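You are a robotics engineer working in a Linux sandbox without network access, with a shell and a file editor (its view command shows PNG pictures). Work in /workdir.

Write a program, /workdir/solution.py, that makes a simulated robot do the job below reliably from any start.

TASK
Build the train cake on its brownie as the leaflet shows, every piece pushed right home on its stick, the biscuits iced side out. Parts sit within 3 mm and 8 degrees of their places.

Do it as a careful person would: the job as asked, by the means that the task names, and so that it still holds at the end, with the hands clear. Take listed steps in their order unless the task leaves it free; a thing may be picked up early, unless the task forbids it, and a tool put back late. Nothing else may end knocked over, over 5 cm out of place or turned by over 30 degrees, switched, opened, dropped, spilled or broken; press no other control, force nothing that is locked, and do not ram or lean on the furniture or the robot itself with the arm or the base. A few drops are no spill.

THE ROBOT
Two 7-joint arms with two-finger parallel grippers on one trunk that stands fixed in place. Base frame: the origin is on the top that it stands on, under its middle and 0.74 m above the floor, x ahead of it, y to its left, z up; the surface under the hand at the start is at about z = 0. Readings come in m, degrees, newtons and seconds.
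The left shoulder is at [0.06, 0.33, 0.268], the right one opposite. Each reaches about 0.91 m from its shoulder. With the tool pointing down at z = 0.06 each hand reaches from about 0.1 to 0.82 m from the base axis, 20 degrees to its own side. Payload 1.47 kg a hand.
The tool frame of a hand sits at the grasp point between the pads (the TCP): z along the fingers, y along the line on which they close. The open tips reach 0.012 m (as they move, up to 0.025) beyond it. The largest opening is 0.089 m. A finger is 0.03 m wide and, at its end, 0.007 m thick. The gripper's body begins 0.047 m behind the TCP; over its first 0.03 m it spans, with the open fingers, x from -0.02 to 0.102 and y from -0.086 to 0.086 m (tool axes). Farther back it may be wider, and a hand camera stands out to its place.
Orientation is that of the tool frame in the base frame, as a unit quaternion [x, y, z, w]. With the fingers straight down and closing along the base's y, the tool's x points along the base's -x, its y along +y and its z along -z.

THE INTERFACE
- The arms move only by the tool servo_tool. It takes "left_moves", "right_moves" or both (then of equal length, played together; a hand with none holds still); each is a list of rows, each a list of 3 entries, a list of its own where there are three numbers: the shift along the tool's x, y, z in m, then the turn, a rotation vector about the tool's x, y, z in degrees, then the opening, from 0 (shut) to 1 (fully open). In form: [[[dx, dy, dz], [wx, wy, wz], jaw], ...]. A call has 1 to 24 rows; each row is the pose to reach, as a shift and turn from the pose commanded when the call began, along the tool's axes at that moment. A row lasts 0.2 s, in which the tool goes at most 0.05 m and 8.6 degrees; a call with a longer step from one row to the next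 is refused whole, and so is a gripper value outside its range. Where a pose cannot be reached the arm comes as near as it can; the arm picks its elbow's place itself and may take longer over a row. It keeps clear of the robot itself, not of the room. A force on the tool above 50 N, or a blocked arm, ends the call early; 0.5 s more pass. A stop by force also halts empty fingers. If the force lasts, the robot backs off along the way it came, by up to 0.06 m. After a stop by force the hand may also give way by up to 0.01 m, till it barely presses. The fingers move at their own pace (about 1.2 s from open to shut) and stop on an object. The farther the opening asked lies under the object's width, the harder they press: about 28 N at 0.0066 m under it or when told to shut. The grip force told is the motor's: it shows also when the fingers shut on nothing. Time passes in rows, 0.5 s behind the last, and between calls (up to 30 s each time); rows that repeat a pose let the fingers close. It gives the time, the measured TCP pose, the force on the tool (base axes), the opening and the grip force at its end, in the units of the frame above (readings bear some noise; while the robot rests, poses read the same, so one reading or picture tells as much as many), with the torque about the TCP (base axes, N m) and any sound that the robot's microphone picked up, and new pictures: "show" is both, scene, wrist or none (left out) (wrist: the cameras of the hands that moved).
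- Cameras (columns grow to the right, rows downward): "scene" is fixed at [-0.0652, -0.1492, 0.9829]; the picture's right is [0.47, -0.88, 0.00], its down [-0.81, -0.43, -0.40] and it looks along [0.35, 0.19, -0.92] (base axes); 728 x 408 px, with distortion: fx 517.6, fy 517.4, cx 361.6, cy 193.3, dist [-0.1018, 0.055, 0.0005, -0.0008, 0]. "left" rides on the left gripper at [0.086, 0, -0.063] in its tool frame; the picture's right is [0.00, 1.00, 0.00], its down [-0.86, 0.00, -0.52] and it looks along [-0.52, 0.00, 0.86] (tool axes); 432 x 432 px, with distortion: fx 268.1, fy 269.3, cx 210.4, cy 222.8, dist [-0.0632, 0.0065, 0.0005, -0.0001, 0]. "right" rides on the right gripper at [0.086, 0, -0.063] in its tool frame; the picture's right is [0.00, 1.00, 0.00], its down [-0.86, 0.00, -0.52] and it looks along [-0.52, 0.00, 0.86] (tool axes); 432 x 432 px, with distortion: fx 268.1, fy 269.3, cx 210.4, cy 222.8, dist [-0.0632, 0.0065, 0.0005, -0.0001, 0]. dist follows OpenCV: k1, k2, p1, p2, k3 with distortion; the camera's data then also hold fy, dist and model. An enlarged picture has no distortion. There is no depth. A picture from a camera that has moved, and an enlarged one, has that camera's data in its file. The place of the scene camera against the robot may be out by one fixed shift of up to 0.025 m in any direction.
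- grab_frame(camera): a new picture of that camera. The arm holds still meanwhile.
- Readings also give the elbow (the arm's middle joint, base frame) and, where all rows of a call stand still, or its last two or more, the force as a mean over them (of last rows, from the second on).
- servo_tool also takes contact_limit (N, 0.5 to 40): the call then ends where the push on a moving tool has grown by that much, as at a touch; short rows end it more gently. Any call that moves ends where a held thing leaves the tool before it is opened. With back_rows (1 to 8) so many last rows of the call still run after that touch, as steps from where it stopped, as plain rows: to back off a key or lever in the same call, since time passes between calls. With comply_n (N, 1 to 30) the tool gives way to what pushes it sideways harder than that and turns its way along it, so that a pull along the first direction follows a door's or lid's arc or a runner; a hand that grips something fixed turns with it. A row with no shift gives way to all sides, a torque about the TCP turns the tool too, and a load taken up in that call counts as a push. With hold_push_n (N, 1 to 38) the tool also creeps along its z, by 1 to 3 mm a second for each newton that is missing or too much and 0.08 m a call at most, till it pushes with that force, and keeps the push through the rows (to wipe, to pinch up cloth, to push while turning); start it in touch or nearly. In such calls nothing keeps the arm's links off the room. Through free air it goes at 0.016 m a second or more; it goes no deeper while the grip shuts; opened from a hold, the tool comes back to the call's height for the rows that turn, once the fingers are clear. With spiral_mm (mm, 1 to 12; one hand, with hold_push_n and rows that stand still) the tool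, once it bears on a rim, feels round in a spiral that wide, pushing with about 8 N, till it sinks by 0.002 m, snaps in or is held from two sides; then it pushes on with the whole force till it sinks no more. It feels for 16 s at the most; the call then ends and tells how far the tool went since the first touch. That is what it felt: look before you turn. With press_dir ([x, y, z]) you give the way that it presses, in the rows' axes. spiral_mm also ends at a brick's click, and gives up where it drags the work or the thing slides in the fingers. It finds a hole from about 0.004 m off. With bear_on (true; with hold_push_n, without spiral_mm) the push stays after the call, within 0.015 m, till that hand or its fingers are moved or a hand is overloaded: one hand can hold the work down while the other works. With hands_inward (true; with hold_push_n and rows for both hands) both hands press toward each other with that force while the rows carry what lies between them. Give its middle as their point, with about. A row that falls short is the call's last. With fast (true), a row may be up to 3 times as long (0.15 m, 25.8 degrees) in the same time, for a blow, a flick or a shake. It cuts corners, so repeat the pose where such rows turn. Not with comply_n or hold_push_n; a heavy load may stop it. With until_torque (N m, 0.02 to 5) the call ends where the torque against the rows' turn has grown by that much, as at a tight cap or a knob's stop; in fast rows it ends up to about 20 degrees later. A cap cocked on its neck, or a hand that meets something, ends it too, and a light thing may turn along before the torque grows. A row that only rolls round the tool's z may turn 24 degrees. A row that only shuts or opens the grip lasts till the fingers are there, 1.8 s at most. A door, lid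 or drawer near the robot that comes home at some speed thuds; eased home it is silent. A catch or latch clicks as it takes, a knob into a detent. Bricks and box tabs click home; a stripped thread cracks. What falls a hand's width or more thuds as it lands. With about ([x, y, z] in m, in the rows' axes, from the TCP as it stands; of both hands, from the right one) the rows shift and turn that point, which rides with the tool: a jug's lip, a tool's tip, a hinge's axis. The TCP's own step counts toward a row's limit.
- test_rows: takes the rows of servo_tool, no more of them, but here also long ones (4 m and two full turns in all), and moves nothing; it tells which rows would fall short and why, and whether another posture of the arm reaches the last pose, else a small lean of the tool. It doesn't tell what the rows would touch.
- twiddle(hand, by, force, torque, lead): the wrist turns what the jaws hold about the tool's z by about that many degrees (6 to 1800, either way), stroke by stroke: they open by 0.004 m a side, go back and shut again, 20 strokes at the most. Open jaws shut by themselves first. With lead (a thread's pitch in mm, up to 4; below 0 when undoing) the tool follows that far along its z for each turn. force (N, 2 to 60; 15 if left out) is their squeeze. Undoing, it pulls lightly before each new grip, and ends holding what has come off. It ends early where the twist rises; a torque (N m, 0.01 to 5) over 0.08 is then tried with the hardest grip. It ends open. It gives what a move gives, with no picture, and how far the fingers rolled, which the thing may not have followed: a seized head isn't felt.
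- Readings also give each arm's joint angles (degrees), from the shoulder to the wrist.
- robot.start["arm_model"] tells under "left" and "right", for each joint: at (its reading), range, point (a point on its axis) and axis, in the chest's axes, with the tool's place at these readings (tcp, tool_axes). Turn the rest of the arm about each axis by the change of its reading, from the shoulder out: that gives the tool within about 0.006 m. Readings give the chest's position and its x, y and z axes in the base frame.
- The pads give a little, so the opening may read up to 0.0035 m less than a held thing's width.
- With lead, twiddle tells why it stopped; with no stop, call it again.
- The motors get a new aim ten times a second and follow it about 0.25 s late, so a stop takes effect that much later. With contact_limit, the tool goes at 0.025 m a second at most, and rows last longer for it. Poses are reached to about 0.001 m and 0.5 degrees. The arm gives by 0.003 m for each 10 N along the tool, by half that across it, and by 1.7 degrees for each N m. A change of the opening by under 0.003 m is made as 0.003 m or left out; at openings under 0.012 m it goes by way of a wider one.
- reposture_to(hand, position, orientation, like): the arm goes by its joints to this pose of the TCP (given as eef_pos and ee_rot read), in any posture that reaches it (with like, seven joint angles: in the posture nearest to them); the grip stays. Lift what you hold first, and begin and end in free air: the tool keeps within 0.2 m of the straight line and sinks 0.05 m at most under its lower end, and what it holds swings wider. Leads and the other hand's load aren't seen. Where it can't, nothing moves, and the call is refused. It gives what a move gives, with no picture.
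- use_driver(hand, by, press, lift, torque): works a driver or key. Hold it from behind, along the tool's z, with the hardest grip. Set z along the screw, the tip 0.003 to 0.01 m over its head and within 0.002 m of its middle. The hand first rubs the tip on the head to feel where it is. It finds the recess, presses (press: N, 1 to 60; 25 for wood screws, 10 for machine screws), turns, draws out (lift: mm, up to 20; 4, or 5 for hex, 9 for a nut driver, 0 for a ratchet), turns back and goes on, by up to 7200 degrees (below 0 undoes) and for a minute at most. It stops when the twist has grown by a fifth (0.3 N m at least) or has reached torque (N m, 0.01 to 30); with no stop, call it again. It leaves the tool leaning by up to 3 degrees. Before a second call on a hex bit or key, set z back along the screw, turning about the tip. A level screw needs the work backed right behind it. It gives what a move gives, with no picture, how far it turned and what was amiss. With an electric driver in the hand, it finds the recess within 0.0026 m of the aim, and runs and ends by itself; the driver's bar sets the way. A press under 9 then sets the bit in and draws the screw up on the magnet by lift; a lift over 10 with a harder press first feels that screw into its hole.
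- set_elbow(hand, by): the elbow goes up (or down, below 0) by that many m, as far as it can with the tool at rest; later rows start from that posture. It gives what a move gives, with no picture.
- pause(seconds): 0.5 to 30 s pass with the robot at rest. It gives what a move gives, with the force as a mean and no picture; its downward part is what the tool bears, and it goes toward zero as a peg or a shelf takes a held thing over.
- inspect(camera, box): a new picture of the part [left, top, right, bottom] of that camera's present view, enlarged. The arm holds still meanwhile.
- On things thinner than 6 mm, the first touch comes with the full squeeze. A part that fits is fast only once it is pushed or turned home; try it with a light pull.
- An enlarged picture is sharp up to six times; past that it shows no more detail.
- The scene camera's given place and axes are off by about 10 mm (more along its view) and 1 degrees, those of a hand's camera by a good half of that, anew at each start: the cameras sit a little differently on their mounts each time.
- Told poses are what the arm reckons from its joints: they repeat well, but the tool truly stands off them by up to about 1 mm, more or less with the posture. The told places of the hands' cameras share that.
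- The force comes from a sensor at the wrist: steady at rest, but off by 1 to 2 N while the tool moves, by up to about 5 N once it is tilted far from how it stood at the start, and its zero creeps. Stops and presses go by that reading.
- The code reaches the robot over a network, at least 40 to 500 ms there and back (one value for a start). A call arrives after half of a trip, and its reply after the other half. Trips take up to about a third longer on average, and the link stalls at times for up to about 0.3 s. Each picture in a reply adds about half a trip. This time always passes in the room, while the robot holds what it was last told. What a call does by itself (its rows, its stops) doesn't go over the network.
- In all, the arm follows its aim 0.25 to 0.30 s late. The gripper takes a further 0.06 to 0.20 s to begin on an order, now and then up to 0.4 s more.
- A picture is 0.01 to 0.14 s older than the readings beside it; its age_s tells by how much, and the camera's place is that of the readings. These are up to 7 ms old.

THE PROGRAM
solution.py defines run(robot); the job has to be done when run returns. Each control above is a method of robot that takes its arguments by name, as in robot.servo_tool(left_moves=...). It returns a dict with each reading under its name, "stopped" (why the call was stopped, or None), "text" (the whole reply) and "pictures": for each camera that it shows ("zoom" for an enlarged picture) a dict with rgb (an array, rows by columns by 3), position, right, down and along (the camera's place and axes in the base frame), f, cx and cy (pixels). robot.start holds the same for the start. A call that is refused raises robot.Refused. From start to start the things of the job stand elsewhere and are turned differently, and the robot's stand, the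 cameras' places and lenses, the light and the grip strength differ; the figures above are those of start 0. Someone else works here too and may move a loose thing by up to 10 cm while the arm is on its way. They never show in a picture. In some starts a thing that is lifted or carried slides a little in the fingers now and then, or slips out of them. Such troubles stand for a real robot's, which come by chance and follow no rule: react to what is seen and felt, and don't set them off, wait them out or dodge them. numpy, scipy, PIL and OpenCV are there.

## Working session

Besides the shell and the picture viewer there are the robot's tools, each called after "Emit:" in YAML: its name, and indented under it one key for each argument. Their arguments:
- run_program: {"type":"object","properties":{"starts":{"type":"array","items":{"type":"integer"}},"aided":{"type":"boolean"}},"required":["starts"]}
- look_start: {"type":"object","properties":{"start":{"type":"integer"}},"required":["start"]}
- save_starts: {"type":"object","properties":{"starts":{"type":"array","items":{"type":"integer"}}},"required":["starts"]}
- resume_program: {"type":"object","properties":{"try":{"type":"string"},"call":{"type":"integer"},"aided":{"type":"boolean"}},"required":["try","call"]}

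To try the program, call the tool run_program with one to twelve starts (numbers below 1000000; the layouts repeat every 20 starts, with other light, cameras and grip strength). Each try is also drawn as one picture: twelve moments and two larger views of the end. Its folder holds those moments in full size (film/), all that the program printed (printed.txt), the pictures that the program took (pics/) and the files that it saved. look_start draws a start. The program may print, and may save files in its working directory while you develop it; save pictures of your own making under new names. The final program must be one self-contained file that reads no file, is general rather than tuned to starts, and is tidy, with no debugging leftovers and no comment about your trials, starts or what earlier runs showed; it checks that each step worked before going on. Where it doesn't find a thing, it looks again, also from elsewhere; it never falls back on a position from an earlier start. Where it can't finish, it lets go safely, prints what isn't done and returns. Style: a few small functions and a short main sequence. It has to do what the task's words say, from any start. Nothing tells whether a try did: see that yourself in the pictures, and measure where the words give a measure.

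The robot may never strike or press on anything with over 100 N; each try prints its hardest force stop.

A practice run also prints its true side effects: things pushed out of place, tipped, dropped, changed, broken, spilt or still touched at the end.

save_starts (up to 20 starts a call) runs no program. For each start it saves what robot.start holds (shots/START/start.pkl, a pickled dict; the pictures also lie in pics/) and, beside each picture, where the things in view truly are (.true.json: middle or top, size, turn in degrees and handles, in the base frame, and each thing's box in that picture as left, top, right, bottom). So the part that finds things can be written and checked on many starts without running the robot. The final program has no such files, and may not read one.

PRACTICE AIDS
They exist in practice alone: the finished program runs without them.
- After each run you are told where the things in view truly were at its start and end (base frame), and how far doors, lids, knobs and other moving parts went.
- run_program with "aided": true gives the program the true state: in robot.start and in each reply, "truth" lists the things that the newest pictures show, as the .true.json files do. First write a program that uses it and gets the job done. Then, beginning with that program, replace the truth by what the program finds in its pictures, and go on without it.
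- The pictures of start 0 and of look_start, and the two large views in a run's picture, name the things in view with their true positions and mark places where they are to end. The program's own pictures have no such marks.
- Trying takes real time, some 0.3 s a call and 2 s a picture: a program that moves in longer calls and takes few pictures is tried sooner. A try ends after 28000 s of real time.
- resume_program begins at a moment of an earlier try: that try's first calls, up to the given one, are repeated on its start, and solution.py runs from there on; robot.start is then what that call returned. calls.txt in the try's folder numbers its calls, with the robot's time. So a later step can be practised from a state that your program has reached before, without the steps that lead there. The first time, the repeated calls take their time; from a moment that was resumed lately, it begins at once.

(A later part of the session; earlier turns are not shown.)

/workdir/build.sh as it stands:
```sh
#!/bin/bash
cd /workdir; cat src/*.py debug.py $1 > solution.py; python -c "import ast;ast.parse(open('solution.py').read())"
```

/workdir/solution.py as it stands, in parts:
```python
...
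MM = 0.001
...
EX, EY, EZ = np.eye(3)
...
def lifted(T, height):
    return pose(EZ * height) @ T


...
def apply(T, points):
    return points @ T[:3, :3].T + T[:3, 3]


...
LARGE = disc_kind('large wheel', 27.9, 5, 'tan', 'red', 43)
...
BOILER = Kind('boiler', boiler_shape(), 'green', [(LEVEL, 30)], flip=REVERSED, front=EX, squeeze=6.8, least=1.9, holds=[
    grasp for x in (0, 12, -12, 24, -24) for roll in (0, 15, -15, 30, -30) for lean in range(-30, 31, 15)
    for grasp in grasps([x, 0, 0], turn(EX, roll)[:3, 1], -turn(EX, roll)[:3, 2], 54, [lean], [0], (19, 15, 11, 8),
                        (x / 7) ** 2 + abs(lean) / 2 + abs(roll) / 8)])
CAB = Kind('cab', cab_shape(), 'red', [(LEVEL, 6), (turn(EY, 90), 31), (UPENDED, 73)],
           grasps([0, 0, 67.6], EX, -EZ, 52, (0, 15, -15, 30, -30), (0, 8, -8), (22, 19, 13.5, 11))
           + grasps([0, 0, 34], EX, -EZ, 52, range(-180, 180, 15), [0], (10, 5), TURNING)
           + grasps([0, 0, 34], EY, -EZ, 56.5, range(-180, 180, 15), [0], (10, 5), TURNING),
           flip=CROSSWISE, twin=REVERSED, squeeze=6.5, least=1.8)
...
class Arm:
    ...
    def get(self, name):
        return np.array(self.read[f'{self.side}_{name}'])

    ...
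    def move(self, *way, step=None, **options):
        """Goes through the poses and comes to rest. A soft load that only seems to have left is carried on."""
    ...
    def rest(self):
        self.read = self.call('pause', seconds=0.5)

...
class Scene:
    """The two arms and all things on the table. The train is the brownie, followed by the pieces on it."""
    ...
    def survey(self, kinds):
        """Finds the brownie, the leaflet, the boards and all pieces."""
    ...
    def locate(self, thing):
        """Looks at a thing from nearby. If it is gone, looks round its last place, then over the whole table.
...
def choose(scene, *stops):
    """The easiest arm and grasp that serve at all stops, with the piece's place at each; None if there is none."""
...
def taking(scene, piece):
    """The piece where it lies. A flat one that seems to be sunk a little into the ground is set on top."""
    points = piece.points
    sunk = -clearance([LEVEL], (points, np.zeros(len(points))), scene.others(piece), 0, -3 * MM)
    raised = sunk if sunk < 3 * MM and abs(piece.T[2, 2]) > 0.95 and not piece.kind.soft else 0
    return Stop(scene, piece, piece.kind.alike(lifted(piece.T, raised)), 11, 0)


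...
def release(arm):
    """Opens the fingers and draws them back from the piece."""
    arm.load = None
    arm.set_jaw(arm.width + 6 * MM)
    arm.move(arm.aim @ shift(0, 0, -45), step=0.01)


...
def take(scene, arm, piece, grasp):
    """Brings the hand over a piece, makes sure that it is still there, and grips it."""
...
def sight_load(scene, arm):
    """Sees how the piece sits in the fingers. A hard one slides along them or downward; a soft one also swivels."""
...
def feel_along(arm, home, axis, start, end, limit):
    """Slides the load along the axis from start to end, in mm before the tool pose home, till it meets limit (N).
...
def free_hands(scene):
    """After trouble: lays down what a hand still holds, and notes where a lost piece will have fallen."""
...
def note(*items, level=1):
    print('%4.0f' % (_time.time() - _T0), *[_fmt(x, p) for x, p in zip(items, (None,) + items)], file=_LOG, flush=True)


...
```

```bash
cd /workdir && grep -h "EXP cab" runs/036_start*/log.txt | cut -c10-150 | head -44; echo; grep -h "EXP cab" runs/049_start*/log.txt | cut -c14-120 | awk '{print}' | head -50
```

```text
cab right a [47.0] 1.5s 47.6/1.9 47.6/2.4 47.6/2.2
cab right a [47.0] 1.4s 47.6/2.4 47.6/2.7 47.6/2.0
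cab right a [47.0] 1.4s 47.6/2.2 47.6/2.4 47.6/2.2
cab right a [47.0] 2.2s 47.9/2.1 47.6/2.1 47.6/1.7
cab right a [47.0] 1.4s 47.6/3.2 47.6/2.8 47.6/2.8
cab right b [45.0] 1.7s 45.2/3.8 45.2/3.7 45.2/3.4
cab right b [45.0] 1.4s 46.4/4.1 46.4/3.2 46.4/3.3
cab right b [45.0] 1.6s 45.2/4.3 45.2/4.6 45.2/4.3
cab right b [45.0] 1.5s 46.4/2.8 46.4/3.1 46.1/3.1
cab right b [45.0] 1.6s 46.4/2.8 46.4/3.4 46.4/3.7
cab right c [54.0] 1.4s 54.4/0.0 [45.0] 1.4s 44.4/11.0 46.1/3.0 46.4/2.7
cab right c [54.0] 1.3s 54.1/0.0 [45.0] 1.5s 46.4/2.6 48.5/0.0 47.3/5.4
cab right c [54.0] 1.2s 53.6/0.0 [45.0] 1.5s 46.1/3.0 46.1/3.3 46.1/3.4
cab right c [54.0] 1.2s 54.1/0.1 [45.0] 1.5s 46.4/3.1 46.4/3.1 46.4/3.6
cab right c [54.0] 1.3s 54.4/0.1 [45.0] 2.2s 47.9/7.2 45.2/3.6 45.2/3.1
cab right d [43.0] 1.7s 44.9/3.7 44.9/4.2 44.9/4.0
cab right d [43.0] 1.5s 44.4/5.1 44.4/4.8 44.4/4.6
cab right d [43.0] 2.2s 44.0/5.2 44.0/5.5 44.0/5.7
cab right d [43.0] 1.7s 44.9/4.7 44.9/4.6 44.9/4.3
cab right d [43.0] 1.4s 44.4/5.0 44.4/5.1 44.4/4.4
cab right e [48.6] 1.4s 48.8/1.7 49.1/1.9 49.1/1.5 [45.4] 1.2s 45.2/3.5 45.2/3.2 45.2/3.1
cab right e [48.6] 1.4s 48.8/1.1 48.8/1.4 48.8/1.3 [45.4] 1.6s 47.9/0.2 46.4/2.3 46.4/2.5
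cab right e [48.6] 1.4s 48.8/1.4 48.8/1.2 48.8/0.8 [45.4] 1.3s 45.2/3.0 45.2/3.0 45.2/3.0
cab right e [48.6] 1.7s 47.6/1.3 47.9/1.5 47.9/2.1 [45.4] 1.3s 46.1/3.3 46.1/3.0 46.1/2.7
cab right e [48.6] 2.1s 48.8/1.2 48.8/0.9 48.8/1.4 [45.4] 1.2s 45.2/3.5 45.2/3.1 45.2/3.7
cab right a [47.0] 1.5s 46.5/2.6 46.5/2.7 46.5/2.9
cab right a [47.0] 1.5s 45.5/2.7 45.5/2.9 45.5/2.3
cab right a [47.0] 1.2s 47.6/2.1 47.3/2.0 47.3/1.5
cab right a [47.0] 1.5s 45.5/2.4 45.5/2.6 45.5/2.8
cab right a [47.0] 1.2s 47.3/2.3 47.3/2.0 47.3/2.4
cab right b [45.0] 2.2s 46.5/1.6 45.5/6.6 45.1/1.7
cab right b [45.0] 1.5s 43.7/3.9 43.7/3.7 43.7/3.9
cab right b [45.0] 1.3s 45.1/2.2 45.5/2.3 45.5/2.6
cab right b [45.0] 1.4s 44.1/3.5 44.1/3.9 44.1/3.5
cab right b [45.0] 1.5s 44.1/3.1 44.1/2.5 44.1/2.4
cab right c [54.0] 1.0s 53.9/0.0 [45.0] 1.3s 45.5/1.8 45.5/2.1 45.5/2.6
cab right c [54.0] 1.2s 53.6/0.2 [45.0] 1.1s 45.5/1.8 45.5/2.2 45.5/1.7
cab right c [54.0] 1.1s 54.2/0.1 [45.0] 1.2s 44.1/3.4 43.7/3.0 43.7/3.8
cab right c [54.0] 1.2s 53.6/0.1 [45.0] 1.3s 45.5/2.0 45.5/1.6 45.5/1.9
cab right c [54.0] 1.3s 54.2/0.0 [45.0] 1.3s 43.7/3.0 43.7/2.9 43.7/3.1
cab right d [43.0] 1.5s 43.7/3.2 43.7/2.9 43.7/2.7
cab right d [43.0] 1.4s 43.7/2.8 43.7/2.9 43.7/2.9
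cab right d [43.0] 1.5s 44.1/2.4 44.1/3.0 44.1/3.5
cab right d [43.0] 1.5s 44.1/3.1 44.1/3.4 44.1/3.1

right 1.9s 47.9/6.1 55.3/0.6 40.8/10.7 45.6/1.8 47.9/5.2 46.1/1.7
right 1.2s 46.1/2.9 46.1/2.1 46.1/2.4 46.1/2.2 46.1/1.9 46.1/2.0
right 1.2s 46.1/2.5 46.1/2.3 46.1/2.1 46.1/1.9 46.1/2.0 46.1/2.5
right 1.2s 46.4/2.6 46.1/1.8 46.1/2.0 46.1/2.1 46.1/1.5 46.1/1.4
right 1.3s 46.4/2.6 46.1/1.8 46.1/2.6 46.1/2.6 46.1/2.2 46.1/2.5
right 2.4s 46.8/6.8 46.5/2.7 46.5/2.6 46.5/2.5 46.5/2.1 46.5/2.2
right 1.6s 46.5/1.7 46.5/2.5 46.5/3.1 46.5/3.0 46.5/3.2 46.5/1.9
right 1.8s 46.5/2.1 46.5/2.8 46.5/2.4 46.5/2.8 46.5/2.6 46.5/2.3
right 1.6s 45.9/2.9 45.9/2.2 45.9/2.6 45.9/2.0 45.9/2.3 45.9/2.6
right 1.5s 45.9/2.7 45.9/2.8 45.9/2.7 45.9/3.2 45.9/2.9 45.9/2.4
right 1.5s 46.0/0.1 46.0/0.1 46.0/0.1 46.0/0.0 46.0/0.1 46.0/0.1
right 1.2s 46.0/0.1 46.0/0.0 46.0/0.1 46.0/0.0 46.0/0.0 46.0/0.0
right 1.2s 46.0/0.1 46.0/0.1 46.0/0.0 46.0/0.1 46.0/0.1 46.0/0.1
right 1.2s 46.0/0.0 46.0/0.1 46.0/0.1 46.0/0.0 46.0/0.1 46.0/0.1
right 1.5s 46.0/0.1 46.0/0.1 46.0/0.1 46.0/0.0 46.0/0.1 46.0/0.0
right 1.7s 44.4/3.9 44.4/3.8 44.4/3.2 44.4/3.2 44.4/3.2 44.4/3.1
right 1.5s 46.5/2.1 46.5/2.3 46.5/1.9 46.5/2.6 46.5/2.0 46.5/2.0
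right 1.5s 45.8/2.9 45.8/2.4 45.8/2.6 45.8/2.3 45.8/2.5 45.8/2.2
right 1.5s 45.8/2.6 45.8/2.5 45.8/3.0 45.8/2.6 45.8/2.4 45.8/2.6
right 1.7s 45.8/2.3 45.8/2.5 45.8/2.7 45.8/2.6 45.8/3.1 45.8/2.7
right 1.6s 44.1/4.4 44.1/4.5 44.1/4.4 44.1/3.9 44.1/4.2 44.1/4.4
right 1.8s 46.5/3.0 46.5/3.2 46.5/3.1 46.5/3.2 46.5/3.3 46.5/2.8
right 1.6s 46.5/3.1 46.5/3.6 46.5/2.6 46.5/2.9 46.5/2.9 46.5/2.9
right 1.6s 44.1/4.5 44.1/4.1 44.1/4.4 44.1/3.9 44.1/4.3 44.1/4.4
right 1.6s 44.8/4.1 44.8/4.7 44.8/4.6 44.8/4.1 44.8/4.5 44.8/4.4
right 1.4s 46.8/2.1 46.4/1.9 46.4/2.1 46.4/2.5 46.4/1.6 46.4/1.4
right 1.4s 46.4/2.6 46.4/2.4 46.4/2.5 46.4/2.1 46.4/1.9 46.4/2.5
right 1.3s 46.1/2.2 46.1/3.1 46.4/2.3 46.1/2.6 46.1/2.8 46.1/2.4
right 1.2s 46.1/3.0 46.1/2.4 46.1/2.4 46.1/3.0 46.1/2.2 46.1/2.1
right 1.5s 45.2/6.8 46.8/3.8 46.4/1.9 46.4/2.6 46.4/2.1 46.4/1.8
right 1.6s 44.4/5.3 44.4/5.7 44.4/5.7 44.4/5.3 44.4/5.3 44.4/5.2
right 1.5s 46.4/3.6 46.8/3.6 46.8/3.6 46.8/3.9 46.8/3.8 46.8/3.5
right 2.3s 46.8/4.4 45.2/2.6 45.2/2.6 45.2/2.3 45.2/2.8 45.2/2.8
right 1.5s 46.0/1.5 46.0/2.5 46.0/2.7 46.0/2.0 46.0/2.0 46.0/2.2
right 1.6s 46.0/2.1 46.0/2.8 46.0/2.2 46.0/2.7 46.0/2.4 46.0/2.3
right 1.9s 54.7/0.1 46.2/2.0 46.2/1.9 46.2/1.9 46.2/1.8 46.2/2.2
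right 1.3s 46.2/2.6 46.2/2.6 46.2/2.5 46.2/2.7 46.2/3.0 46.2/2.1
right 1.3s 46.2/2.6 46.2/2.1 46.2/2.5 46.2/2.4 46.2/2.5 46.2/2.4
right 1.3s 46.2/2.8 46.2/2.4 46.2/2.4 46.2/2.5 46.2/2.2 46.2/2.1
right 1.3s 45.9/2.9 45.9/2.6 45.9/1.8 45.9/2.6 45.9/2.6 45.9/2.4
right 1.9s 46.5/3.0 46.5/2.3 46.5/2.0 46.5/1.6 46.5/1.5 46.5/2.1
right 1.5s 46.5/2.9 46.5/2.5 46.5/3.0 46.5/3.0 46.5/2.9 46.5/2.8
right 1.5s 46.5/2.3 46.5/2.6 46.5/2.7 46.5/2.7 46.5/2.4 46.5/3.1
right 1.2s 45.9/2.2 46.5/2.4 46.5/2.2 46.5/2.5 46.5/2.5 46.5/2.2
right 1.5s 45.9/2.6 45.9/2.3 46.5/2.2 46.5/2.5 46.5/2.4 46.5/2.1
right 1.8s 45.9/3.5 45.9/3.4 45.9/3.0 45.9/3.3 45.9/3.8 45.9/3.2
right 1.9s 45.9/2.9 45.9/3.0 45.9/3.7 45.9/3.0 45.9/3.3 45.9/3.3
right 1.3s 46.5/3.2 46.5/3.0 46.5/2.9 46.5/3.5 46.5/3.2 46.5/2.7
right 1.5s 46.5/3.1 46.5/2.9 46.5/3.5 46.5/2.9 46.5/2.8 46.5/2.7
right 1.3s 46.5/2.8 46.5/2.7 46.5/3.6 46.5/3.4 46.5/2.6 46.5/2.8
```

```bash
cd /workdir && for p in a b d; do echo "== $p"; grep -h "EXP cab .* $p \[" runs/036_start*/log.txt | cut -c22-150 | cut -d']' -f2 | paste - - ; done; grep -l "EXP cab" runs/04[0-7]_start*/log.txt runs/039*/log.txt; grep -h "side effects" runs/036*/printed.txt
```

```text
== a
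 1.5s 47.6/1.9 47.6/2.4 47.6/2.2	 1.4s 47.6/2.4 47.6/2.7 47.6/2.0
 1.4s 47.6/2.2 47.6/2.4 47.6/2.2	 2.2s 47.9/2.1 47.6/2.1 47.6/1.7
 1.4s 47.6/3.2 47.6/2.8 47.6/2.8	 1.5s 46.5/2.6 46.5/2.7 46.5/2.9
 1.5s 45.5/2.7 45.5/2.9 45.5/2.3	 1.2s 47.6/2.1 47.3/2.0 47.3/1.5
 1.5s 45.5/2.4 45.5/2.6 45.5/2.8	 1.2s 47.3/2.3 47.3/2.0 47.3/2.4
 1.2s 47.9/1.8 47.9/2.2 47.9/1.9	 1.2s 47.9/2.1 47.9/2.0 47.9/2.4
 1.2s 47.9/1.8 47.9/1.6 47.9/2.1	 1.3s 47.9/2.0 47.9/2.2 47.9/1.7
 1.2s 47.9/2.0 47.9/1.9 47.9/1.8	 1.7s 47.7/2.2 47.7/1.8 47.7/1.9
 1.5s 47.7/3.4 47.7/3.2 47.7/2.5	 1.5s 47.7/2.4 47.7/2.6 47.7/2.3
 1.7s 47.7/2.4 47.7/2.5 47.7/2.5	 2.3s 50.8/1.1 47.7/2.4 47.7/1.6
== b
 1.7s 45.2/3.8 45.2/3.7 45.2/3.4	 1.4s 46.4/4.1 46.4/3.2 46.4/3.3
 1.6s 45.2/4.3 45.2/4.6 45.2/4.3	 1.5s 46.4/2.8 46.4/3.1 46.1/3.1
 1.6s 46.4/2.8 46.4/3.4 46.4/3.7	 2.2s 46.5/1.6 45.5/6.6 45.1/1.7
 1.5s 43.7/3.9 43.7/3.7 43.7/3.9	 1.3s 45.1/2.2 45.5/2.3 45.5/2.6
 1.4s 44.1/3.5 44.1/3.9 44.1/3.5	 1.5s 44.1/3.1 44.1/2.5 44.1/2.4
 1.2s 46.4/3.5 46.4/3.3 46.4/2.6	 1.9s 47.9/6.9 47.6/0.5 54.4/0.1
 1.3s 46.1/2.7 46.1/2.2 46.1/2.1	 1.2s 46.1/2.1 46.1/1.4 46.1/1.8
 1.2s 46.1/2.3 46.1/2.0 46.1/2.0	 1.7s 44.3/5.0 44.3/5.5 44.3/4.8
 2.6s 45.9/5.1 45.3/2.4 45.3/2.7	 1.5s 44.0/5.0 44.0/4.9 44.0/4.5
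 1.6s 45.9/2.3 46.5/3.3 46.5/3.3	 1.6s 44.0/4.2 44.0/4.5 44.0/4.6
== d
 1.7s 44.9/3.7 44.9/4.2 44.9/4.0	 1.5s 44.4/5.1 44.4/4.8 44.4/4.6
 2.2s 44.0/5.2 44.0/5.5 44.0/5.7	 1.7s 44.9/4.7 44.9/4.6 44.9/4.3
 1.4s 44.4/5.0 44.4/5.1 44.4/4.4	 1.5s 43.7/3.2 43.7/2.9 43.7/2.7
 1.4s 43.7/2.8 43.7/2.9 43.7/2.9	 1.5s 44.1/2.4 44.1/3.0 44.1/3.5
 1.5s 44.1/3.1 44.1/3.4 44.1/3.1	 1.5s 41.6/4.9 41.6/5.1 41.6/4.5
 1.5s 44.4/3.3 44.4/2.9 44.4/3.4	 2.0s 45.6/0.1 43.2/0.1 44.0/1.8
 1.5s 44.0/2.5 44.0/2.3 44.0/2.1	 1.7s 41.1/13.9 44.4/2.8 44.0/2.1
 1.4s 44.0/1.7 44.0/1.5 44.0/1.8	 2.1s 52.4/0.1 38.4/14.8 39.1/15.7
 1.7s 41.5/5.2 41.5/4.8 41.5/4.7	 1.7s 43.7/2.7 43.7/3.7 43.7/2.8
 1.7s 44.0/3.0 44.0/3.3 44.0/3.0	 1.7s 44.0/2.8 44.0/3.0 44.0/2.4
```

```bash
cd /workdir && cat xbuild.sh && cat > x_lift.py <<'EOF'

def run(robot):
    scene = Scene(robot)
    scene.survey([BOILER, CAB, LARGE, LARGE])
    t0 = _time.time()
    def trial(piece, plan, squeeze, steps):
        arm = plan.arm
        piece.kind.squeeze, piece.kind.least = squeeze, 0
        take(scene, arm, piece, plan.grasp)
        home, z0, f0, out = arm.aim, apply(arm.held, piece.kind.heart)[2], arm.get('contact_force')[2], []
        def look():
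            sight_load(scene, arm); arm.rest()
            out.append('%.1f(%.1f|%.1f)' % ((apply(arm.held, piece.kind.heart)[2] - z0) * 1e3, arm.get('grasp_force'), f0 - arm.get('contact_force')[2]))
        try:
            look()
            for h, step in steps:
                arm.move(lifted(home, h * MM), step=step * MM); look()
        finally:
            note('EXP', piece.kind.name, arm.side, squeeze, str(steps[0]), 'w %.1f' % (arm.get('opening') * 1e3), *out)
        slide = apply(arm.held, piece.kind.heart)[2] - z0
        arm.move(lifted(home, slide + 2 * MM), step=0.005)
        feel_along(arm, lifted(home, slide - 3 * MM), EZ, 5, -1, 1.2)
        release(arm)
    carry = [(35, 5), (160, 25), (35, 25)]
    trials = {BOILER: [(6.8, [(4, 4), (8, 4), (12, 4), (20, 4), (35, 5)]), (6.8, carry), (6.8, [(35, 1.5)]), (6.8, [(35, 15)]), (7.7, carry), (6.8, carry)],
              CAB: [(5.6, carry), (4.6, carry), (5.6, carry), (3.6, carry), (2.8, carry)]}
    for kind in (BOILER, CAB):
        piece = next(t for t in scene.loose if t.kind is kind)
        for squeeze, steps in trials[kind]:
            if _time.time() - t0 > 900: return
            try:
                scene.locate(piece)
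                if plan := choose(scene, taking(scene, piece)):
                    piece.T = plan.places[0]
                    trial(piece, plan, squeeze, steps)
            except Trouble as trouble:
                note('EXP TROUBLE', trouble); free_hands(scene); break
EOF
./xbuild.sh x_lift.py && python -c "import ast;ast.parse(open('solution.py').read())"
```

```text
#!/bin/bash
# experiment build: library + experiment's run() + debug helpers
cat src/*.py $1 debug.py > solution.py
```

Emit:
run_program:
  starts: [101,106,121,136]

```text
start 101: the program ran to its end; ended at 727 s after 466 calls; force stops 0; side effects: none; picture: runs/058_start101/film.png
truly, at the start (base frame, m): brownie chassis middle [0.313, -0.066, 0.069], turned -90.0 degrees; small biscuit wheel middle [0.267, 0.082, 0.037], turned -83.0 degrees; large biscuit wheel middle [0.258, 0.166, 0.043], turned -83.0 degrees; ring sweet middle [0.249, 0.246, 0.035], turned -83.0 degrees; small biscuit wheel middle [0.245, -0.23, 0.037], turned -90.0 degrees; large biscuit wheel middle [0.245, -0.315, 0.043], turned -90.0 degrees; ring sweet middle [0.245, -0.395, 0.035], turned -90.0 degrees; swiss roll boiler middle [0.382, 0.102, 0.033], turned 150.0 degrees; chocolate biscuit middle [0.32, -0.395, 0.04], turned -90.0 degrees; cake cab middle [0.311, -0.203, 0.042], turned 61.0 degrees; chocolate roof middle [0.438, -0.268, 0.019], turned 67.0 degrees; wafer funnel middle [0.358, 0.229, 0.019], turned -117.0 degrees; gumdrop dome middle [0.292, -0.27, 0.028], turned -39.0 degrees; train cake leaflet middle [0.598, 0.017, 0.133], turned -88.0 degrees; second train cake board middle [0.325, -0.315, 0.016], turned -90.0 degrees; first train cake board middle [0.337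, 0.175, 0.016], turned -83.0 degrees
truly, at the end (base frame, m): brownie chassis middle [0.312, -0.065, 0.069], turned -90.0 degrees; small biscuit wheel middle [0.267, 0.082, 0.037], turned -83.0 degrees; large biscuit wheel middle [0.258, 0.166, 0.043], turned -83.0 degrees; ring sweet middle [0.249, 0.246, 0.035], turned -83.0 degrees; small biscuit wheel middle [0.245, -0.23, 0.037], turned -90.0 degrees; large biscuit wheel middle [0.245, -0.315, 0.043], turned -90.0 degrees; ring sweet middle [0.245, -0.395, 0.035], turned -90.0 degrees; swiss roll boiler middle [0.383, 0.101, 0.033], turned 152.0 degrees; chocolate biscuit middle [0.32, -0.395, 0.04], turned -90.0 degrees; cake cab middle [0.267, -0.156, 0.041], turned 2.0 degrees; chocolate roof middle [0.438, -0.268, 0.019], turned 67.0 degrees; wafer funnel middle [0.357, 0.229, 0.019], turned -117.0 degrees; gumdrop dome middle [0.292, -0.27, 0.028], turned -39.0 degrees; second train cake board middle [0.325, -0.315, 0.016], turned -90.0 degrees; train cake leaflet middle [0.598, 0.017, 0.133], turned -88.0 degrees

start 106: the program ran to its end; ended at 985 s after 516 calls; force stops 0; side effects: none; picture: runs/058_start106/film.png
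truly, at the start (base frame, m): brownie chassis middle [0.253, 0.021, 0.069], turned -88.0 degrees; small biscuit wheel middle [0.194, 0.178, 0.037], turned -94.0 degrees; large biscuit wheel middle [0.2, 0.262, 0.043], turned -94.0 degrees; ring sweet middle [0.206, 0.342, 0.035], turned -94.0 degrees; small biscuit wheel middle [0.195, -0.13, 0.037], turned -90.0 degrees; large biscuit wheel middle [0.195, -0.215, 0.043], turned -90.0 degrees; ring sweet middle [0.195, -0.295, 0.035], turned -90.0 degrees; swiss roll boiler middle [0.382, 0.185, 0.033], turned -155.0 degrees; chocolate biscuit middle [0.27, -0.295, 0.04], turned -90.0 degrees; cake cab middle [0.285, -0.11, 0.042], turned 162.0 degrees; chocolate roof middle [0.371, -0.232, 0.019], turned 100.0 degrees; wafer funnel middle [0.409, 0.314, 0.017], turned -123.0 degrees; gumdrop dome middle [0.386, -0.112, 0.028], turned -11.0 degrees; second train cake board middle [0.275, -0.215, 0.016], turned -90.0 degrees; train cake leaflet middle [0.547, 0.033, 0.133], turned -90.0 degrees; first train cake board middle [0.28, 0.257, 0.016], turned -94.0 degrees
truly, at the end (base frame, m): brownie chassis middle [0.253, 0.021, 0.069], turned -88.0 degrees; small biscuit wheel middle [0.194, 0.178, 0.037], turned -94.0 degrees; large biscuit wheel middle [0.2, 0.263, 0.043], turned -94.0 degrees; ring sweet middle [0.206, 0.342, 0.035], turned -94.0 degrees; small biscuit wheel middle [0.195, -0.13, 0.037], turned -90.0 degrees; large biscuit wheel middle [0.195, -0.215, 0.043], turned -90.0 degrees; ring sweet middle [0.195, -0.295, 0.035], turned -90.0 degrees; swiss roll boiler middle [0.382, 0.187, 0.033], turned -155.0 degrees; chocolate biscuit middle [0.27, -0.295, 0.04], turned -90.0 degrees; cake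 cab middle [0.282, -0.108, 0.042], turned 158.0 degrees; chocolate roof middle [0.371, -0.232, 0.019], turned 100.0 degrees; wafer funnel middle [0.409, 0.313, 0.017], turned -125.0 degrees; gumdrop dome middle [0.386, -0.112, 0.028], turned -11.0 degrees; second train cake board middle [0.275, -0.215, 0.016], turned -90.0 degrees; train cake leaflet middle [0.547, 0.033, 0.133], turned -90.0 degrees; first train cake board middle [0.28, 0.257, 0.016], turned -94.0 degrees

start 121: the program ran to its end; ended at 865 s after 500 calls; force stops 0; side effects: none; picture: runs/058_start121/film.png
truly, at the start (base frame, m): brownie chassis middle [0.313, -0.066, 0.069], turned -90.0 degrees; small biscuit wheel middle [0.267, 0.082, 0.037], turned -83.0 degrees; large biscuit wheel middle [0.258, 0.166, 0.043], turned -83.0 degrees; ring sweet middle [0.249, 0.246, 0.035], turned -83.0 degrees; small biscuit wheel middle [0.245, -0.23, 0.037], turned -90.0 degrees; large biscuit wheel middle [0.245, -0.315, 0.043], turned -90.0 degrees; ring sweet middle [0.245, -0.395, 0.035], turned -90.0 degrees; swiss roll boiler middle [0.382, 0.102, 0.033], turned 150.0 degrees; chocolate biscuit middle [0.32, -0.395, 0.04], turned -90.0 degrees; cake cab middle [0.311, -0.203, 0.042], turned 61.0 degrees; chocolate roof middle [0.438, -0.268, 0.019], turned 67.0 degrees; wafer funnel middle [0.357, 0.229, 0.019], turned -117.0 degrees; gumdrop dome middle [0.292, -0.27, 0.028], turned -39.0 degrees; train cake leaflet middle [0.598, 0.017, 0.133], turned -88.0 degrees; second train cake board middle [0.325, -0.315, 0.016], turned -90.0 degrees; first train cake board middle [0.337, 0.175, 0.016], turned -83.0 degrees
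truly, at the end (base frame, m): brownie chassis middle [0.313, -0.066, 0.069], turned -90.0 degrees; small biscuit wheel middle [0.267, 0.082, 0.037], turned -83.0 degrees; large biscuit wheel middle [0.258, 0.166, 0.043], turned -83.0 degrees; ring sweet middle [0.248, 0.246, 0.035], turned -83.0 degrees; small biscuit wheel middle [0.245, -0.23, 0.037], turned -90.0 degrees; large biscuit wheel middle [0.245, -0.315, 0.043], turned -90.0 degrees; ring sweet middle [0.245, -0.395, 0.035], turned -90.0 degrees; swiss roll boiler middle [0.358, 0.143, 0.033], turned 162.0 degrees; chocolate biscuit middle [0.32, -0.395, 0.04], turned -90.0 degrees; cake cab middle [0.337, -0.153, 0.038], turned 90.0 degrees; chocolate roof middle [0.438, -0.268, 0.019], turned 67.0 degrees; wafer funnel middle [0.357, 0.229, 0.019], turned -117.0 degrees; gumdrop dome middle [0.292, -0.27, 0.028], turned -39.0 degrees; second train cake board middle [0.325, -0.315, 0.016], turned -90.0 degrees; train cake leaflet middle [0.598, 0.017, 0.133], turned -88.0 degrees

start 136: the program ran to its end; ended at 811 s after 516 calls; force stops 0; side effects: none; picture: runs/058_start136/film.png
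truly, at the start (base frame, m): brownie chassis middle [0.271, -0.018, 0.069], turned -86.0 degrees; small biscuit wheel middle [0.209, 0.131, 0.037], turned -85.0 degrees; large biscuit wheel middle [0.202, 0.215, 0.043], turned -85.0 degrees; ring sweet middle [0.195, 0.295, 0.035], turned -85.0 degrees; small biscuit wheel middle [0.202, -0.177, 0.037], turned -96.0 degrees; large biscuit wheel middle [0.193, -0.262, 0.043], turned -96.0 degrees; ring sweet middle [0.184, -0.341, 0.035], turned -96.0 degrees; swiss roll boiler middle [0.367, 0.144, 0.033], turned -9.0 degrees; chocolate biscuit middle [0.259, -0.349, 0.04], turned -96.0 degrees; cake cab middle [0.351, -0.171, 0.042], turned 79.0 degrees; chocolate roof middle [0.337, -0.283, 0.019], turned -6.0 degrees; wafer funnel middle [0.289, 0.239, 0.019], turned -115.0 degrees; gumdrop dome middle [0.264, -0.196, 0.028], turned -62.0 degrees; train cake leaflet middle [0.532, -0.041, 0.133], turned -94.0 degrees; first train cake board middle [0.282, 0.222, 0.016], turned -85.0 degrees; second train cake board middle [0.272, -0.27, 0.016], turned -96.0 degrees
truly, at the end (base frame, m): brownie chassis middle [0.271, -0.018, 0.069], turned -86.0 degrees; small biscuit wheel middle [0.209, 0.131, 0.037], turned -85.0 degrees; large biscuit wheel middle [0.202, 0.216, 0.043], turned -85.0 degrees; ring sweet middle [0.195, 0.295, 0.035], turned -85.0 degrees; small biscuit wheel middle [0.202, -0.177, 0.037], turned -96.0 degrees; large biscuit wheel middle [0.193, -0.262, 0.043], turned -96.0 degrees; swiss roll boiler middle [0.366, 0.142, 0.033], turned -9.0 degrees; chocolate biscuit middle [0.259, -0.349, 0.04], turned -96.0 degrees; cake cab middle [0.348, -0.171, 0.042], turned 82.0 degrees;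 chocolate roof middle [0.337, -0.283, 0.019], turned -6.0 degrees; wafer funnel middle [0.289, 0.239, 0.019], turned -115.0 degrees; gumdrop dome middle [0.264, -0.196, 0.028], turned -62.0 degrees; second train cake board middle [0.272, -0.27, 0.016], turned -96.0 degrees; train cake leaflet middle [0.532, -0.041, 0.133], turned -94.0 degrees; first train cake board middle [0.282, 0.222, 0.016], turned -85.0 degrees
```

```bash
cd /workdir && ./build.sh; for s in 101 106 121 136; do echo $s; grep -h "EXP" runs/058_start$s/log.txt | cut -c10-170; done
```

```text
101
boiler left 6.80 (4, 4) w 48.1 -0.6(2.9|-0.2) -0.5(2.3|2.9) 0.3(2.3|3.2) 0.4(2.4|3.0) 1.0(2.6|3.1) 1.7(2.5|3.0)
boiler left 6.80 (35, 5) w 48.1 -0.9(3.0|0.1) -0.3(2.6|3.3) 0.0(2.6|3.3) 0.7(2.2|3.2)
boiler left 6.80 (35, 1.5) w 48.1 -0.4(2.8|0.2) 0.7(2.9|3.2)
boiler left 6.80 (35, 15) w 48.1 -0.8(2.5|0.1) -0.6(1.6|2.3)
boiler left 7.70 (35, 5) w 47.6 -1.3(3.7|0.0) -0.4(3.2|3.5) -0.7(3.1|3.5) -0.4(3.0|3.5)
boiler left 6.80 (35, 5) w 48.4 -1.1(2.7|0.2) 0.9(2.1|3.8) 2.4(2.3|3.6) 3.7(2.6|3.4)
cab right 5.60 (35, 5) w 46.4 0.1(1.9|-0.2) -0.0(1.5|1.4) 0.1(2.0|1.4) 0.5(1.7|1.1)
cab right 4.60 (35, 5) w 48.1 -1.5(1.6|-0.1) 2.1(1.6|1.5) 7.7(1.3|1.8) 13.3(0.7|1.5)
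cab right 5.60 (35, 5) w 46.7 -2.1(1.4|-0.2) -1.2(2.0|1.3) -0.7(1.4|1.1) 0.4(1.2|1.0)
cab right 3.60 (35, 5) w 48.1 -2.2(1.4|0.5) 4.6(1.9|1.6)
TROUBLE the cab is not to be seen in the fingers
106
boiler left 6.80 (4, 4) w 48.1 -1.2(2.8|0.3) 0.4(2.7|3.4) 2.8(2.2|3.1) 3.8(1.9|3.2) 4.9(1.8|3.2) 5.1(2.3|3.2)
boiler left 6.80 (35, 5) w 48.1 -0.9(2.6|0.1) 1.3(2.5|3.2) 2.9(2.4|3.3) 4.9(2.1|3.4)
boiler left 6.80 (35, 1.5) w 48.1 -0.6(2.1|-0.1) 2.3(2.4|3.4)
boiler left 6.80 (35, 15) w 48.1 -0.5(2.7|-0.1) 0.6(2.3|3.1)
boiler left 7.70 (35, 5) w 47.3 -0.8(3.0|-0.1) -0.7(2.3|3.2) -0.6(2.7|3.3) -0.3(2.7|3.1)
boiler left 6.80 (35, 5) w 48.3 -1.3(2.2|0.1) 1.7(2.1|3.0) 3.1(2.3|3.0) 3.0(1.9|3.0)
cab right 5.60 (35, 5) w 47.3 0.0(2.3|0.1) 0.0(2.4|1.7) -0.1(2.6|1.6) -0.3(2.0|1.5)
cab right 4.60 (35, 5) w 48.1 0.1(1.9|0.0) 0.6(1.7|1.8) 0.7(2.0|1.9) 0.2(1.7|1.7)
cab right 5.60 (35, 5) w 47.3 0.0(1.6|-0.3) -0.3(1.9|2.6) 0.1(2.0|2.5) 0.4(2.0|2.5)
cab right 3.60 (35, 5) w 48.9 -0.2(1.9|-0.2) 1.6(1.5|1.8) 3.4(1.1|1.3) 4.8(0.7|1.4)
cab right 2.80 (35, 5) w 48.9 -0.0(1.2|0.4) 3.5(0.9|1.9) 12.7(1.5|1.6) 20.4(0.0|0.6)
TROUBLE stopped in row 1 (right hand): the held thing left the tool; the commanded pose is now the measured one
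121
boiler left 6.80 (4, 4) w 47.9 -1.3(2.2|0.0) -0.0(2.0|3.1) 1.9(2.3|2.9) 2.1(1.3|2.8) 2.2(1.6|3.0) 1.9(2.3|3.0)
boiler left 6.80 (35, 5) w 47.6 -0.9(2.3|0.1) 3.8(1.8|3.8) 6.5(2.4|3.6) 6.9(2.2|3.1)
boiler left 6.80 (35, 1.5) w 47.9 -1.0(2.2|-0.1) 3.1(1.8|2.6)
boiler left 6.80 (35, 15) w 47.9 -1.5(2.4|0.1) 1.2(1.9|3.3)
boiler left 7.70 (35, 5) w 46.9 -1.0(3.3|0.0) -0.3(2.3|3.4) 0.5(2.6|3.4) 1.0(2.7|3.3)
TROUBLE the boiler has been moved
cab right 5.60 (35, 5) w 47.6 0.3(2.3|-0.1) 0.0(1.6|1.3) 0.3(2.0|1.4) 0.1(1.7|1.0)
cab right 4.60 (35, 5) w 47.9 0.6(1.4|-0.2) 0.4(1.9|2.2) 0.3(1.2|2.2) -0.2(1.7|2.1)
cab right 5.60 (35, 5) w 47.3 0.3(2.7|0.0) 0.3(1.9|2.1) 0.2(2.2|2.0) 0.2(1.9|2.1)
cab right 3.60 (35, 5) w 49.0 0.2(1.3|-0.1) 0.9(1.5|1.3) 1.0(1.4|1.4) 0.9(1.0|1.4)
cab right 2.80 (35, 5) w 49.3 -0.1(1.9|0.2) 4.0(2.1|1.7) 14.5(1.2|1.6)
TROUBLE the cab is not to be seen in the fingers
136
boiler left 6.80 (4, 4) w 47.6 -0.8(2.4|-0.2) 0.5(2.0|2.5) 2.5(2.2|2.7) 3.2(2.1|2.7) 2.9(1.7|2.6) 3.0(1.5|2.9)
boiler left 6.80 (35, 5) w 47.6 -0.6(1.0|-0.1) 15.3(0.9|0.2) 15.6(0.9|0.4) 15.4(1.5|0.1)
boiler left 6.80 (35, 1.5) w 47.6 -2.2(1.8|-0.1) 6.9(1.6|2.5)
boiler left 6.80 (35, 15) w 47.9 -2.0(1.1|-0.1) 3.1(1.1|1.6)
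boiler left 7.70 (35, 5) w 46.7 -2.5(1.8|-0.1) 4.5(1.1|2.9) 6.7(1.7|2.8) 8.0(2.1|2.7)
boiler left 6.80 (35, 5) w 47.6 -2.0(2.1|0.1) 4.1(0.9|3.0) 4.2(0.7|2.9) 5.8(1.4|2.8)
cab right 5.60 (35, 5) w 47.3 0.4(2.1|0.1) 0.8(1.7|1.5) 0.9(1.3|1.1) 1.0(2.0|1.2)
cab right 4.60 (35, 5) w 47.9 0.5(1.5|-0.1) 0.7(0.6|1.9) 0.7(1.5|1.8) 0.3(1.3|1.8)
cab right 5.60 (35, 5) w 47.3 0.3(2.5|0.0) 0.5(1.9|2.5) 0.5(2.2|2.0) 0.7(1.5|2.0)
cab right 3.60 (35, 5) w 48.5 0.1(1.3|0.1) 0.8(1.0|2.4) 1.0(0.8|2.5) 1.0(1.9|2.8)
cab right 2.80 (35, 5) w 49.6 0.1(1.6|0.4) 3.9(1.6|2.3) 9.7(0.4|2.4) 15.4(1.3|2.2)
```

```bash
cd /workdir && cat > t55.py <<'EOF'
import glob,re
import numpy as np
print('049',[ ' '.join(l.split()[4:]) for f in glob.glob('runs/049*/log.txt') for l in open(f) if 'EXP boiler' in l and (np.ptp([float(x) for x in re.findall(r'(\d+\.\d)/',l)])>0.9 or max(float(x) for x in re.findall(r'/(\d+\.\d)',l))>4.5)])
EOF
python t55.py; for p in a b d; do echo "== $p"; grep -h "EXP boiler .* $p \[" runs/036_start*/log.txt | cut -c22-150 | sed 's/.*\[/[/' | paste - - ; done; for r in 039 040 041 042 043 044 045 046 047; do echo $r $(grep -c EXP runs/${r}_start*/log.txt) $(grep -h EXP runs/${r}_start*/log.txt | head -1 | cut -c6-150); done
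```

```text
049 ['2.1s 51.9/6.8 48.3/1.7 48.0/1.5 48.0/1.3 48.0/1.7 48.0/1.9', '1.2s 48.4/2.2 47.6/2.7 48.8/3.1 48.0/1.3 48.0/1.4 48.0/2.0', '1.8s 56.1/0.7 46.2/0.2 48.3/2.5 48.3/2.4 48.3/1.7 48.3/2.4', '1.4s 46.1/13.7 49.6/8.4 55.6/0.0 47.9/3.2 47.9/2.6 47.9/2.9']
== a
[49.0] 1.4s 49.6/1.3 49.6/1.5 49.6/1.6	[49.0] 1.4s 49.1/2.4 49.1/1.9 49.1/1.6
[49.0] 1.6s 49.6/1.4 49.6/1.0 49.6/1.9	[49.0] 1.6s 49.1/1.4 49.1/2.1 49.1/1.8
[49.0] 1.5s 49.6/2.0 49.6/1.4 49.6/1.5	[49.0] 1.5s 47.6/3.1 47.6/2.7 47.6/3.2
[49.0] 1.6s 47.9/3.3 47.9/2.7 47.9/2.9	[49.0] 1.5s 49.7/2.2 49.7/1.4 49.7/1.5
[49.0] 1.3s 49.7/1.8 49.7/2.2 49.7/2.0	[49.0] 1.5s 47.9/2.9 47.9/2.7 47.9/2.8
[49.0] 1.2s 50.0/1.4 50.0/1.8 50.0/2.0	[49.0] 1.4s 50.0/2.2 50.0/1.9 50.0/2.0
[49.0] 1.3s 50.0/2.1 50.0/1.2 50.0/1.9	[49.0] 1.2s 49.6/1.7 49.6/2.0 49.6/2.1
[49.0] 1.2s 49.6/2.9 49.6/1.9 49.6/1.6	[49.0] 1.5s 49.6/2.0 49.6/2.0 49.6/2.0
[49.0] 1.5s 49.3/1.3 49.3/2.2 49.3/1.1	[49.0] 2.2s 48.0/2.5 48.4/2.5 48.4/2.9
[49.0] 1.5s 49.6/1.6 49.6/1.7 49.6/1.5	[49.0] 2.2s 49.9/6.1 48.7/1.6 48.7/1.6
== b
[47.0] 1.8s 47.3/2.3 47.3/3.0 47.3/2.8	[47.0] 1.6s 47.9/2.1 47.9/2.3 47.9/2.2
[47.0] 1.4s 47.9/2.6 47.9/2.3 47.9/2.8	[47.0] 1.5s 47.9/1.9 47.9/2.9 47.9/3.0
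[47.0] 1.5s 47.6/3.0 47.6/2.5 47.6/2.3	[47.0] 1.5s 47.9/2.7 47.9/2.9 47.9/3.3
[47.0] 1.5s 46.5/4.8 46.5/5.3 46.5/4.7	[47.0] 2.0s 50.8/0.0 56.7/0.3 46.5/3.5
[47.0] 1.5s 45.8/3.9 45.8/3.6 45.8/4.0	[47.0] 1.3s 47.6/2.5 47.6/1.5 47.6/1.8
[47.0] 1.4s 44.9/15.0 47.6/2.0 47.6/3.1	[47.0] 1.2s 47.9/3.4 47.9/2.6 47.9/2.6
[47.0] 1.5s 48.5/2.5 48.5/2.7 48.5/2.7	[47.0] 1.2s 47.3/4.1 49.1/7.8 50.0/0.1
[47.0] 1.7s 47.9/0.1 47.3/2.0 51.2/2.8	[47.0] 1.7s 47.7/2.8 47.7/2.7 47.7/2.7
[47.0] 1.8s 47.7/2.5 47.7/2.9 47.7/2.6	[47.0] 1.7s 47.7/2.9 47.7/2.4 47.7/2.6
[47.0] 1.7s 47.7/1.9 47.7/2.7 47.7/2.6	[47.0] 1.7s 47.7/2.2 47.7/2.8 47.7/2.8
== d
[45.0] 1.5s 46.1/3.0 46.1/2.9 46.1/3.1	[45.0] 1.6s 46.1/2.8 46.4/3.5 46.4/3.2
[45.0] 1.7s 46.4/3.0 46.4/2.6 46.4/2.7	[45.0] 1.6s 46.4/3.1 46.4/3.0 46.4/2.7
[45.0] 2.2s 44.4/0.1 45.6/4.1 45.6/4.2	[45.0] 1.9s 49.3/2.5 47.3/10.1 44.1/4.5
[45.0] 1.5s 45.8/2.8 45.8/3.0 45.8/2.6	[45.0] 1.3s 45.8/2.7 45.8/2.2 45.8/2.7
[45.0] 1.2s 45.8/2.3 45.8/2.9 45.8/3.2	[45.0] 1.5s 45.8/2.6 45.8/2.7 45.8/2.6
[45.0] 1.8s 46.4/4.3 46.4/4.9 46.4/4.7	[45.0] 1.7s 46.1/4.5 46.4/4.4 46.4/4.5
[45.0] 2.0s 46.4/4.2 46.4/4.7 46.4/4.4	[45.0] 1.7s 46.1/7.1 46.7/6.1 46.4/4.1
[45.0] 1.8s 46.4/2.5 46.1/5.2 46.4/4.4	[45.0] 2.6s 46.5/5.9 45.3/2.9 45.3/2.8
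[45.0] 1.6s 44.0/3.2 44.0/3.6 44.0/3.2	[45.0] 1.7s 45.9/2.4 45.9/2.3 45.9/1.2
[45.0] 1.5s 45.6/2.7 45.9/2.1 45.9/2.2	[45.0] 1.7s 45.6/2.0 45.6/2.3 45.6/2.1
039 31 EXP d4.8 49.7/1.5 1.5s 49.7/1.5 49.7/1.1 |
040 38 EXP d5.3 49.1/4.5 2.3s 50.8/0.6 51.2/0.1 |
041 38 EXP d5.3 46.9/4.0 1.4s 46.9/4.0 46.9/3.8 |
042 38 EXP d5.3 49.3/1.1 2.3s 49.3/1.0 49.3/1.2 |
043 6 EXP 32.5-28.5 30.1/6.5 30.4/5.6 30.4/5.7 30.4/6.5 30.4/6.6 30.4/5.9 30.4/6.2 30.4/6.2 30.4/5.8 30.4/6.3
044 6 EXP 32.5-28.5 30.8/7.8 30.8/9.1 30.8/8.6 30.8/8.5 30.8/8.4 30.8/8.4 30.8/8.1 30.8/8.4 30.8/7.9 30.8/8.5
045 3 EXP 32.5-28 29.7/8.1>29.0/4.5 29.0/3.0 29.0/2.8 25.9/0.0>28.0/0.1 28.0/0.0 28.0/0.0 28.0/0.0 28.0/0.1 28.0/0.0 28.0/0.0 28.0/0.0 28.0/0.0 28.0/0.
046 4 EXP d29 30.8/4.8 30.8/5.5 30.8/5.8 30.8/5.8 30.8/6.2 30.8/6.4 30.8/6.5 30.8/6.2 30.4/5.8 30.8/5.8 30.4/5.8 30.1/3.8>28.7/0.1 28.7/0.1 28.7/0.0 28
047 4 EXP d29 31.3/7.0 31.3/6.0 30.7/6.3 30.7/6.0 30.7/6.1 30.7/5.6 30.7/6.1 30.7/5.6 30.7/6.0 30.7/5.9 30.7/6.2 30.7/6.0 30.7/6.7 30.7/6.3 30.7/6.1 30
```

```bash
cd /workdir; cat fc.py | head -20; for r in 052_start101 053_start106 056_start121; do echo $r; sed -n '/===== boiler [0-9]/,/===== boiler door/p' runs/$r/log.txt | grep -A2 "  grip" | head -4 | cut -c1-150; done
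```

```text
"""call number just before the first grip of a step: fc.py RUN 'boiler'"""
import sys,re
for run in sys.argv[2:]:
    L=open(f'runs/{run}/log.txt').read().split('\n')
    m=[re.search(r'===== %s ([\d.]+) ([\d.]+)'%sys.argv[1],l) for l in L];m=[x for x in m if x][0];t0=max(float(m[1]),float(m[2]))
    C=[l.split() for l in open(f'runs/{run}/calls.txt')]
    for i,c in enumerate(C):
        if float(c[1])>t0 and all(x[3]=='pause' for x in C[i+1:i+4]) and c[3]=='servo_tool':
            print(run,'resume at',C[i-1][0],[x[3][:5]+x[1] for x in C[i-3:i+3]]);break
    k=[i for i,l in enumerate(L) if '===== %s %s'%(sys.argv[1],m[1]) in l][0]
    print('  ',[l for l in L[k:] if ' plan ' in l][0][:200])
052_start101
1310   grip 47.20 48.7/2.2 48.7/2.5 48.7/2.5 48.7/3.3
1320   holes 0.21
1320   in hand 0.42 12 @[9.3 0.2 -6.6] d<[0.6 0.2 -8.4] [-2.5 6.5 -0.3]> 0.10
--
053_start106
1342   grip 47.20 48.1/2.6 48.1/3.2 48.1/3.8 48.1/2.7
1353 TROUBLE stopped in row 7 (right hand): the held thing left the tool; the commanded pose is now the measured one
1362 plan right 0.90 grasp 0 strain [0.9] crowd [0.0] checks 2 <[320.0 192.3 44.4] az 90 lean 0 to -134>
--
056_start121
1423   grip 47.20 49.0/1.9 49.0/2.8 49.0/2.2 49.0/1.8
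1431   holes 0.54
1431   in hand 0.78 12 @[9.4 -0.5 14.4] d<[0.4 -0.3 11.1] [2.4 -0.5 -0.9]> 1.60
```

```bash
cd /workdir && python fc.py boiler 052_start101 053_start106 056_start121; cat > x_slip.py <<'EOF'
import numpy as np
def run(robot):
    s=robot.start
    side=min(('left','right'),key=lambda h:s[h+'_eef_pos'][2])
    jaw=47.2/88.8
    def show(tag,r): print(tag,r['time'],round(r[side+'_opening']*1e3,1),r[side+'_grasp_force'],r[side+'_contact_force'][2],round(r[side+'_eef_pos'][2]*1e3,1),r.get('stopped'))
    show('start',s)
    for i in range(12):
        show('up',robot.servo_tool(**{side+'_moves':[[[0,0,-.003],[0,0,0],jaw]]}))
    for i in range(10): show('rest',robot.pause(seconds=.5))
EOF
cp x_slip.py solution.py
```

```text
052_start101 resume at 365 ['servo594.0', 'inspe594.3', 'servo597.7', 'servo599.0', 'pause600.1', 'pause601.3']
   1285 plan left 2.01 grasp 0.00 strain [0.4 1.1] crowd [0.3 0.2] checks 6 <[377.6 95.0 34.2] az 60 lean 0 to 125> <[288.0 -66.5 82.4] az -179 lean 0 to -91>
053_start106 resume at 429 ['servo871.7', 'inspe872.2', 'servo876.2', 'servo877.9', 'pause879.4', 'pause881.0']
   1317 plan right 2.27 grasp 0.00 strain [1.0 0.9] crowd [0.1 0.2] checks 7 <[386.2 178.9 35.3] az 115 lean 0 to 43> <[239.4 20.5 82.0] az -179 lean 0 to 138>
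056_start121 resume at 405 ['servo719.9', 'inspe720.2', 'servo723.7', 'servo725.2', 'pause726.5', 'pause727.8']
   1400 plan left 1.93 grasp 0.00 strain [0.4 1.1] crowd [0.2 0.2] checks 6 <[377.6 95.2 35.0] az 60 lean 0 to -32> <[288.5 -67.9 82.6] az 180 lean 0 to -73>
```

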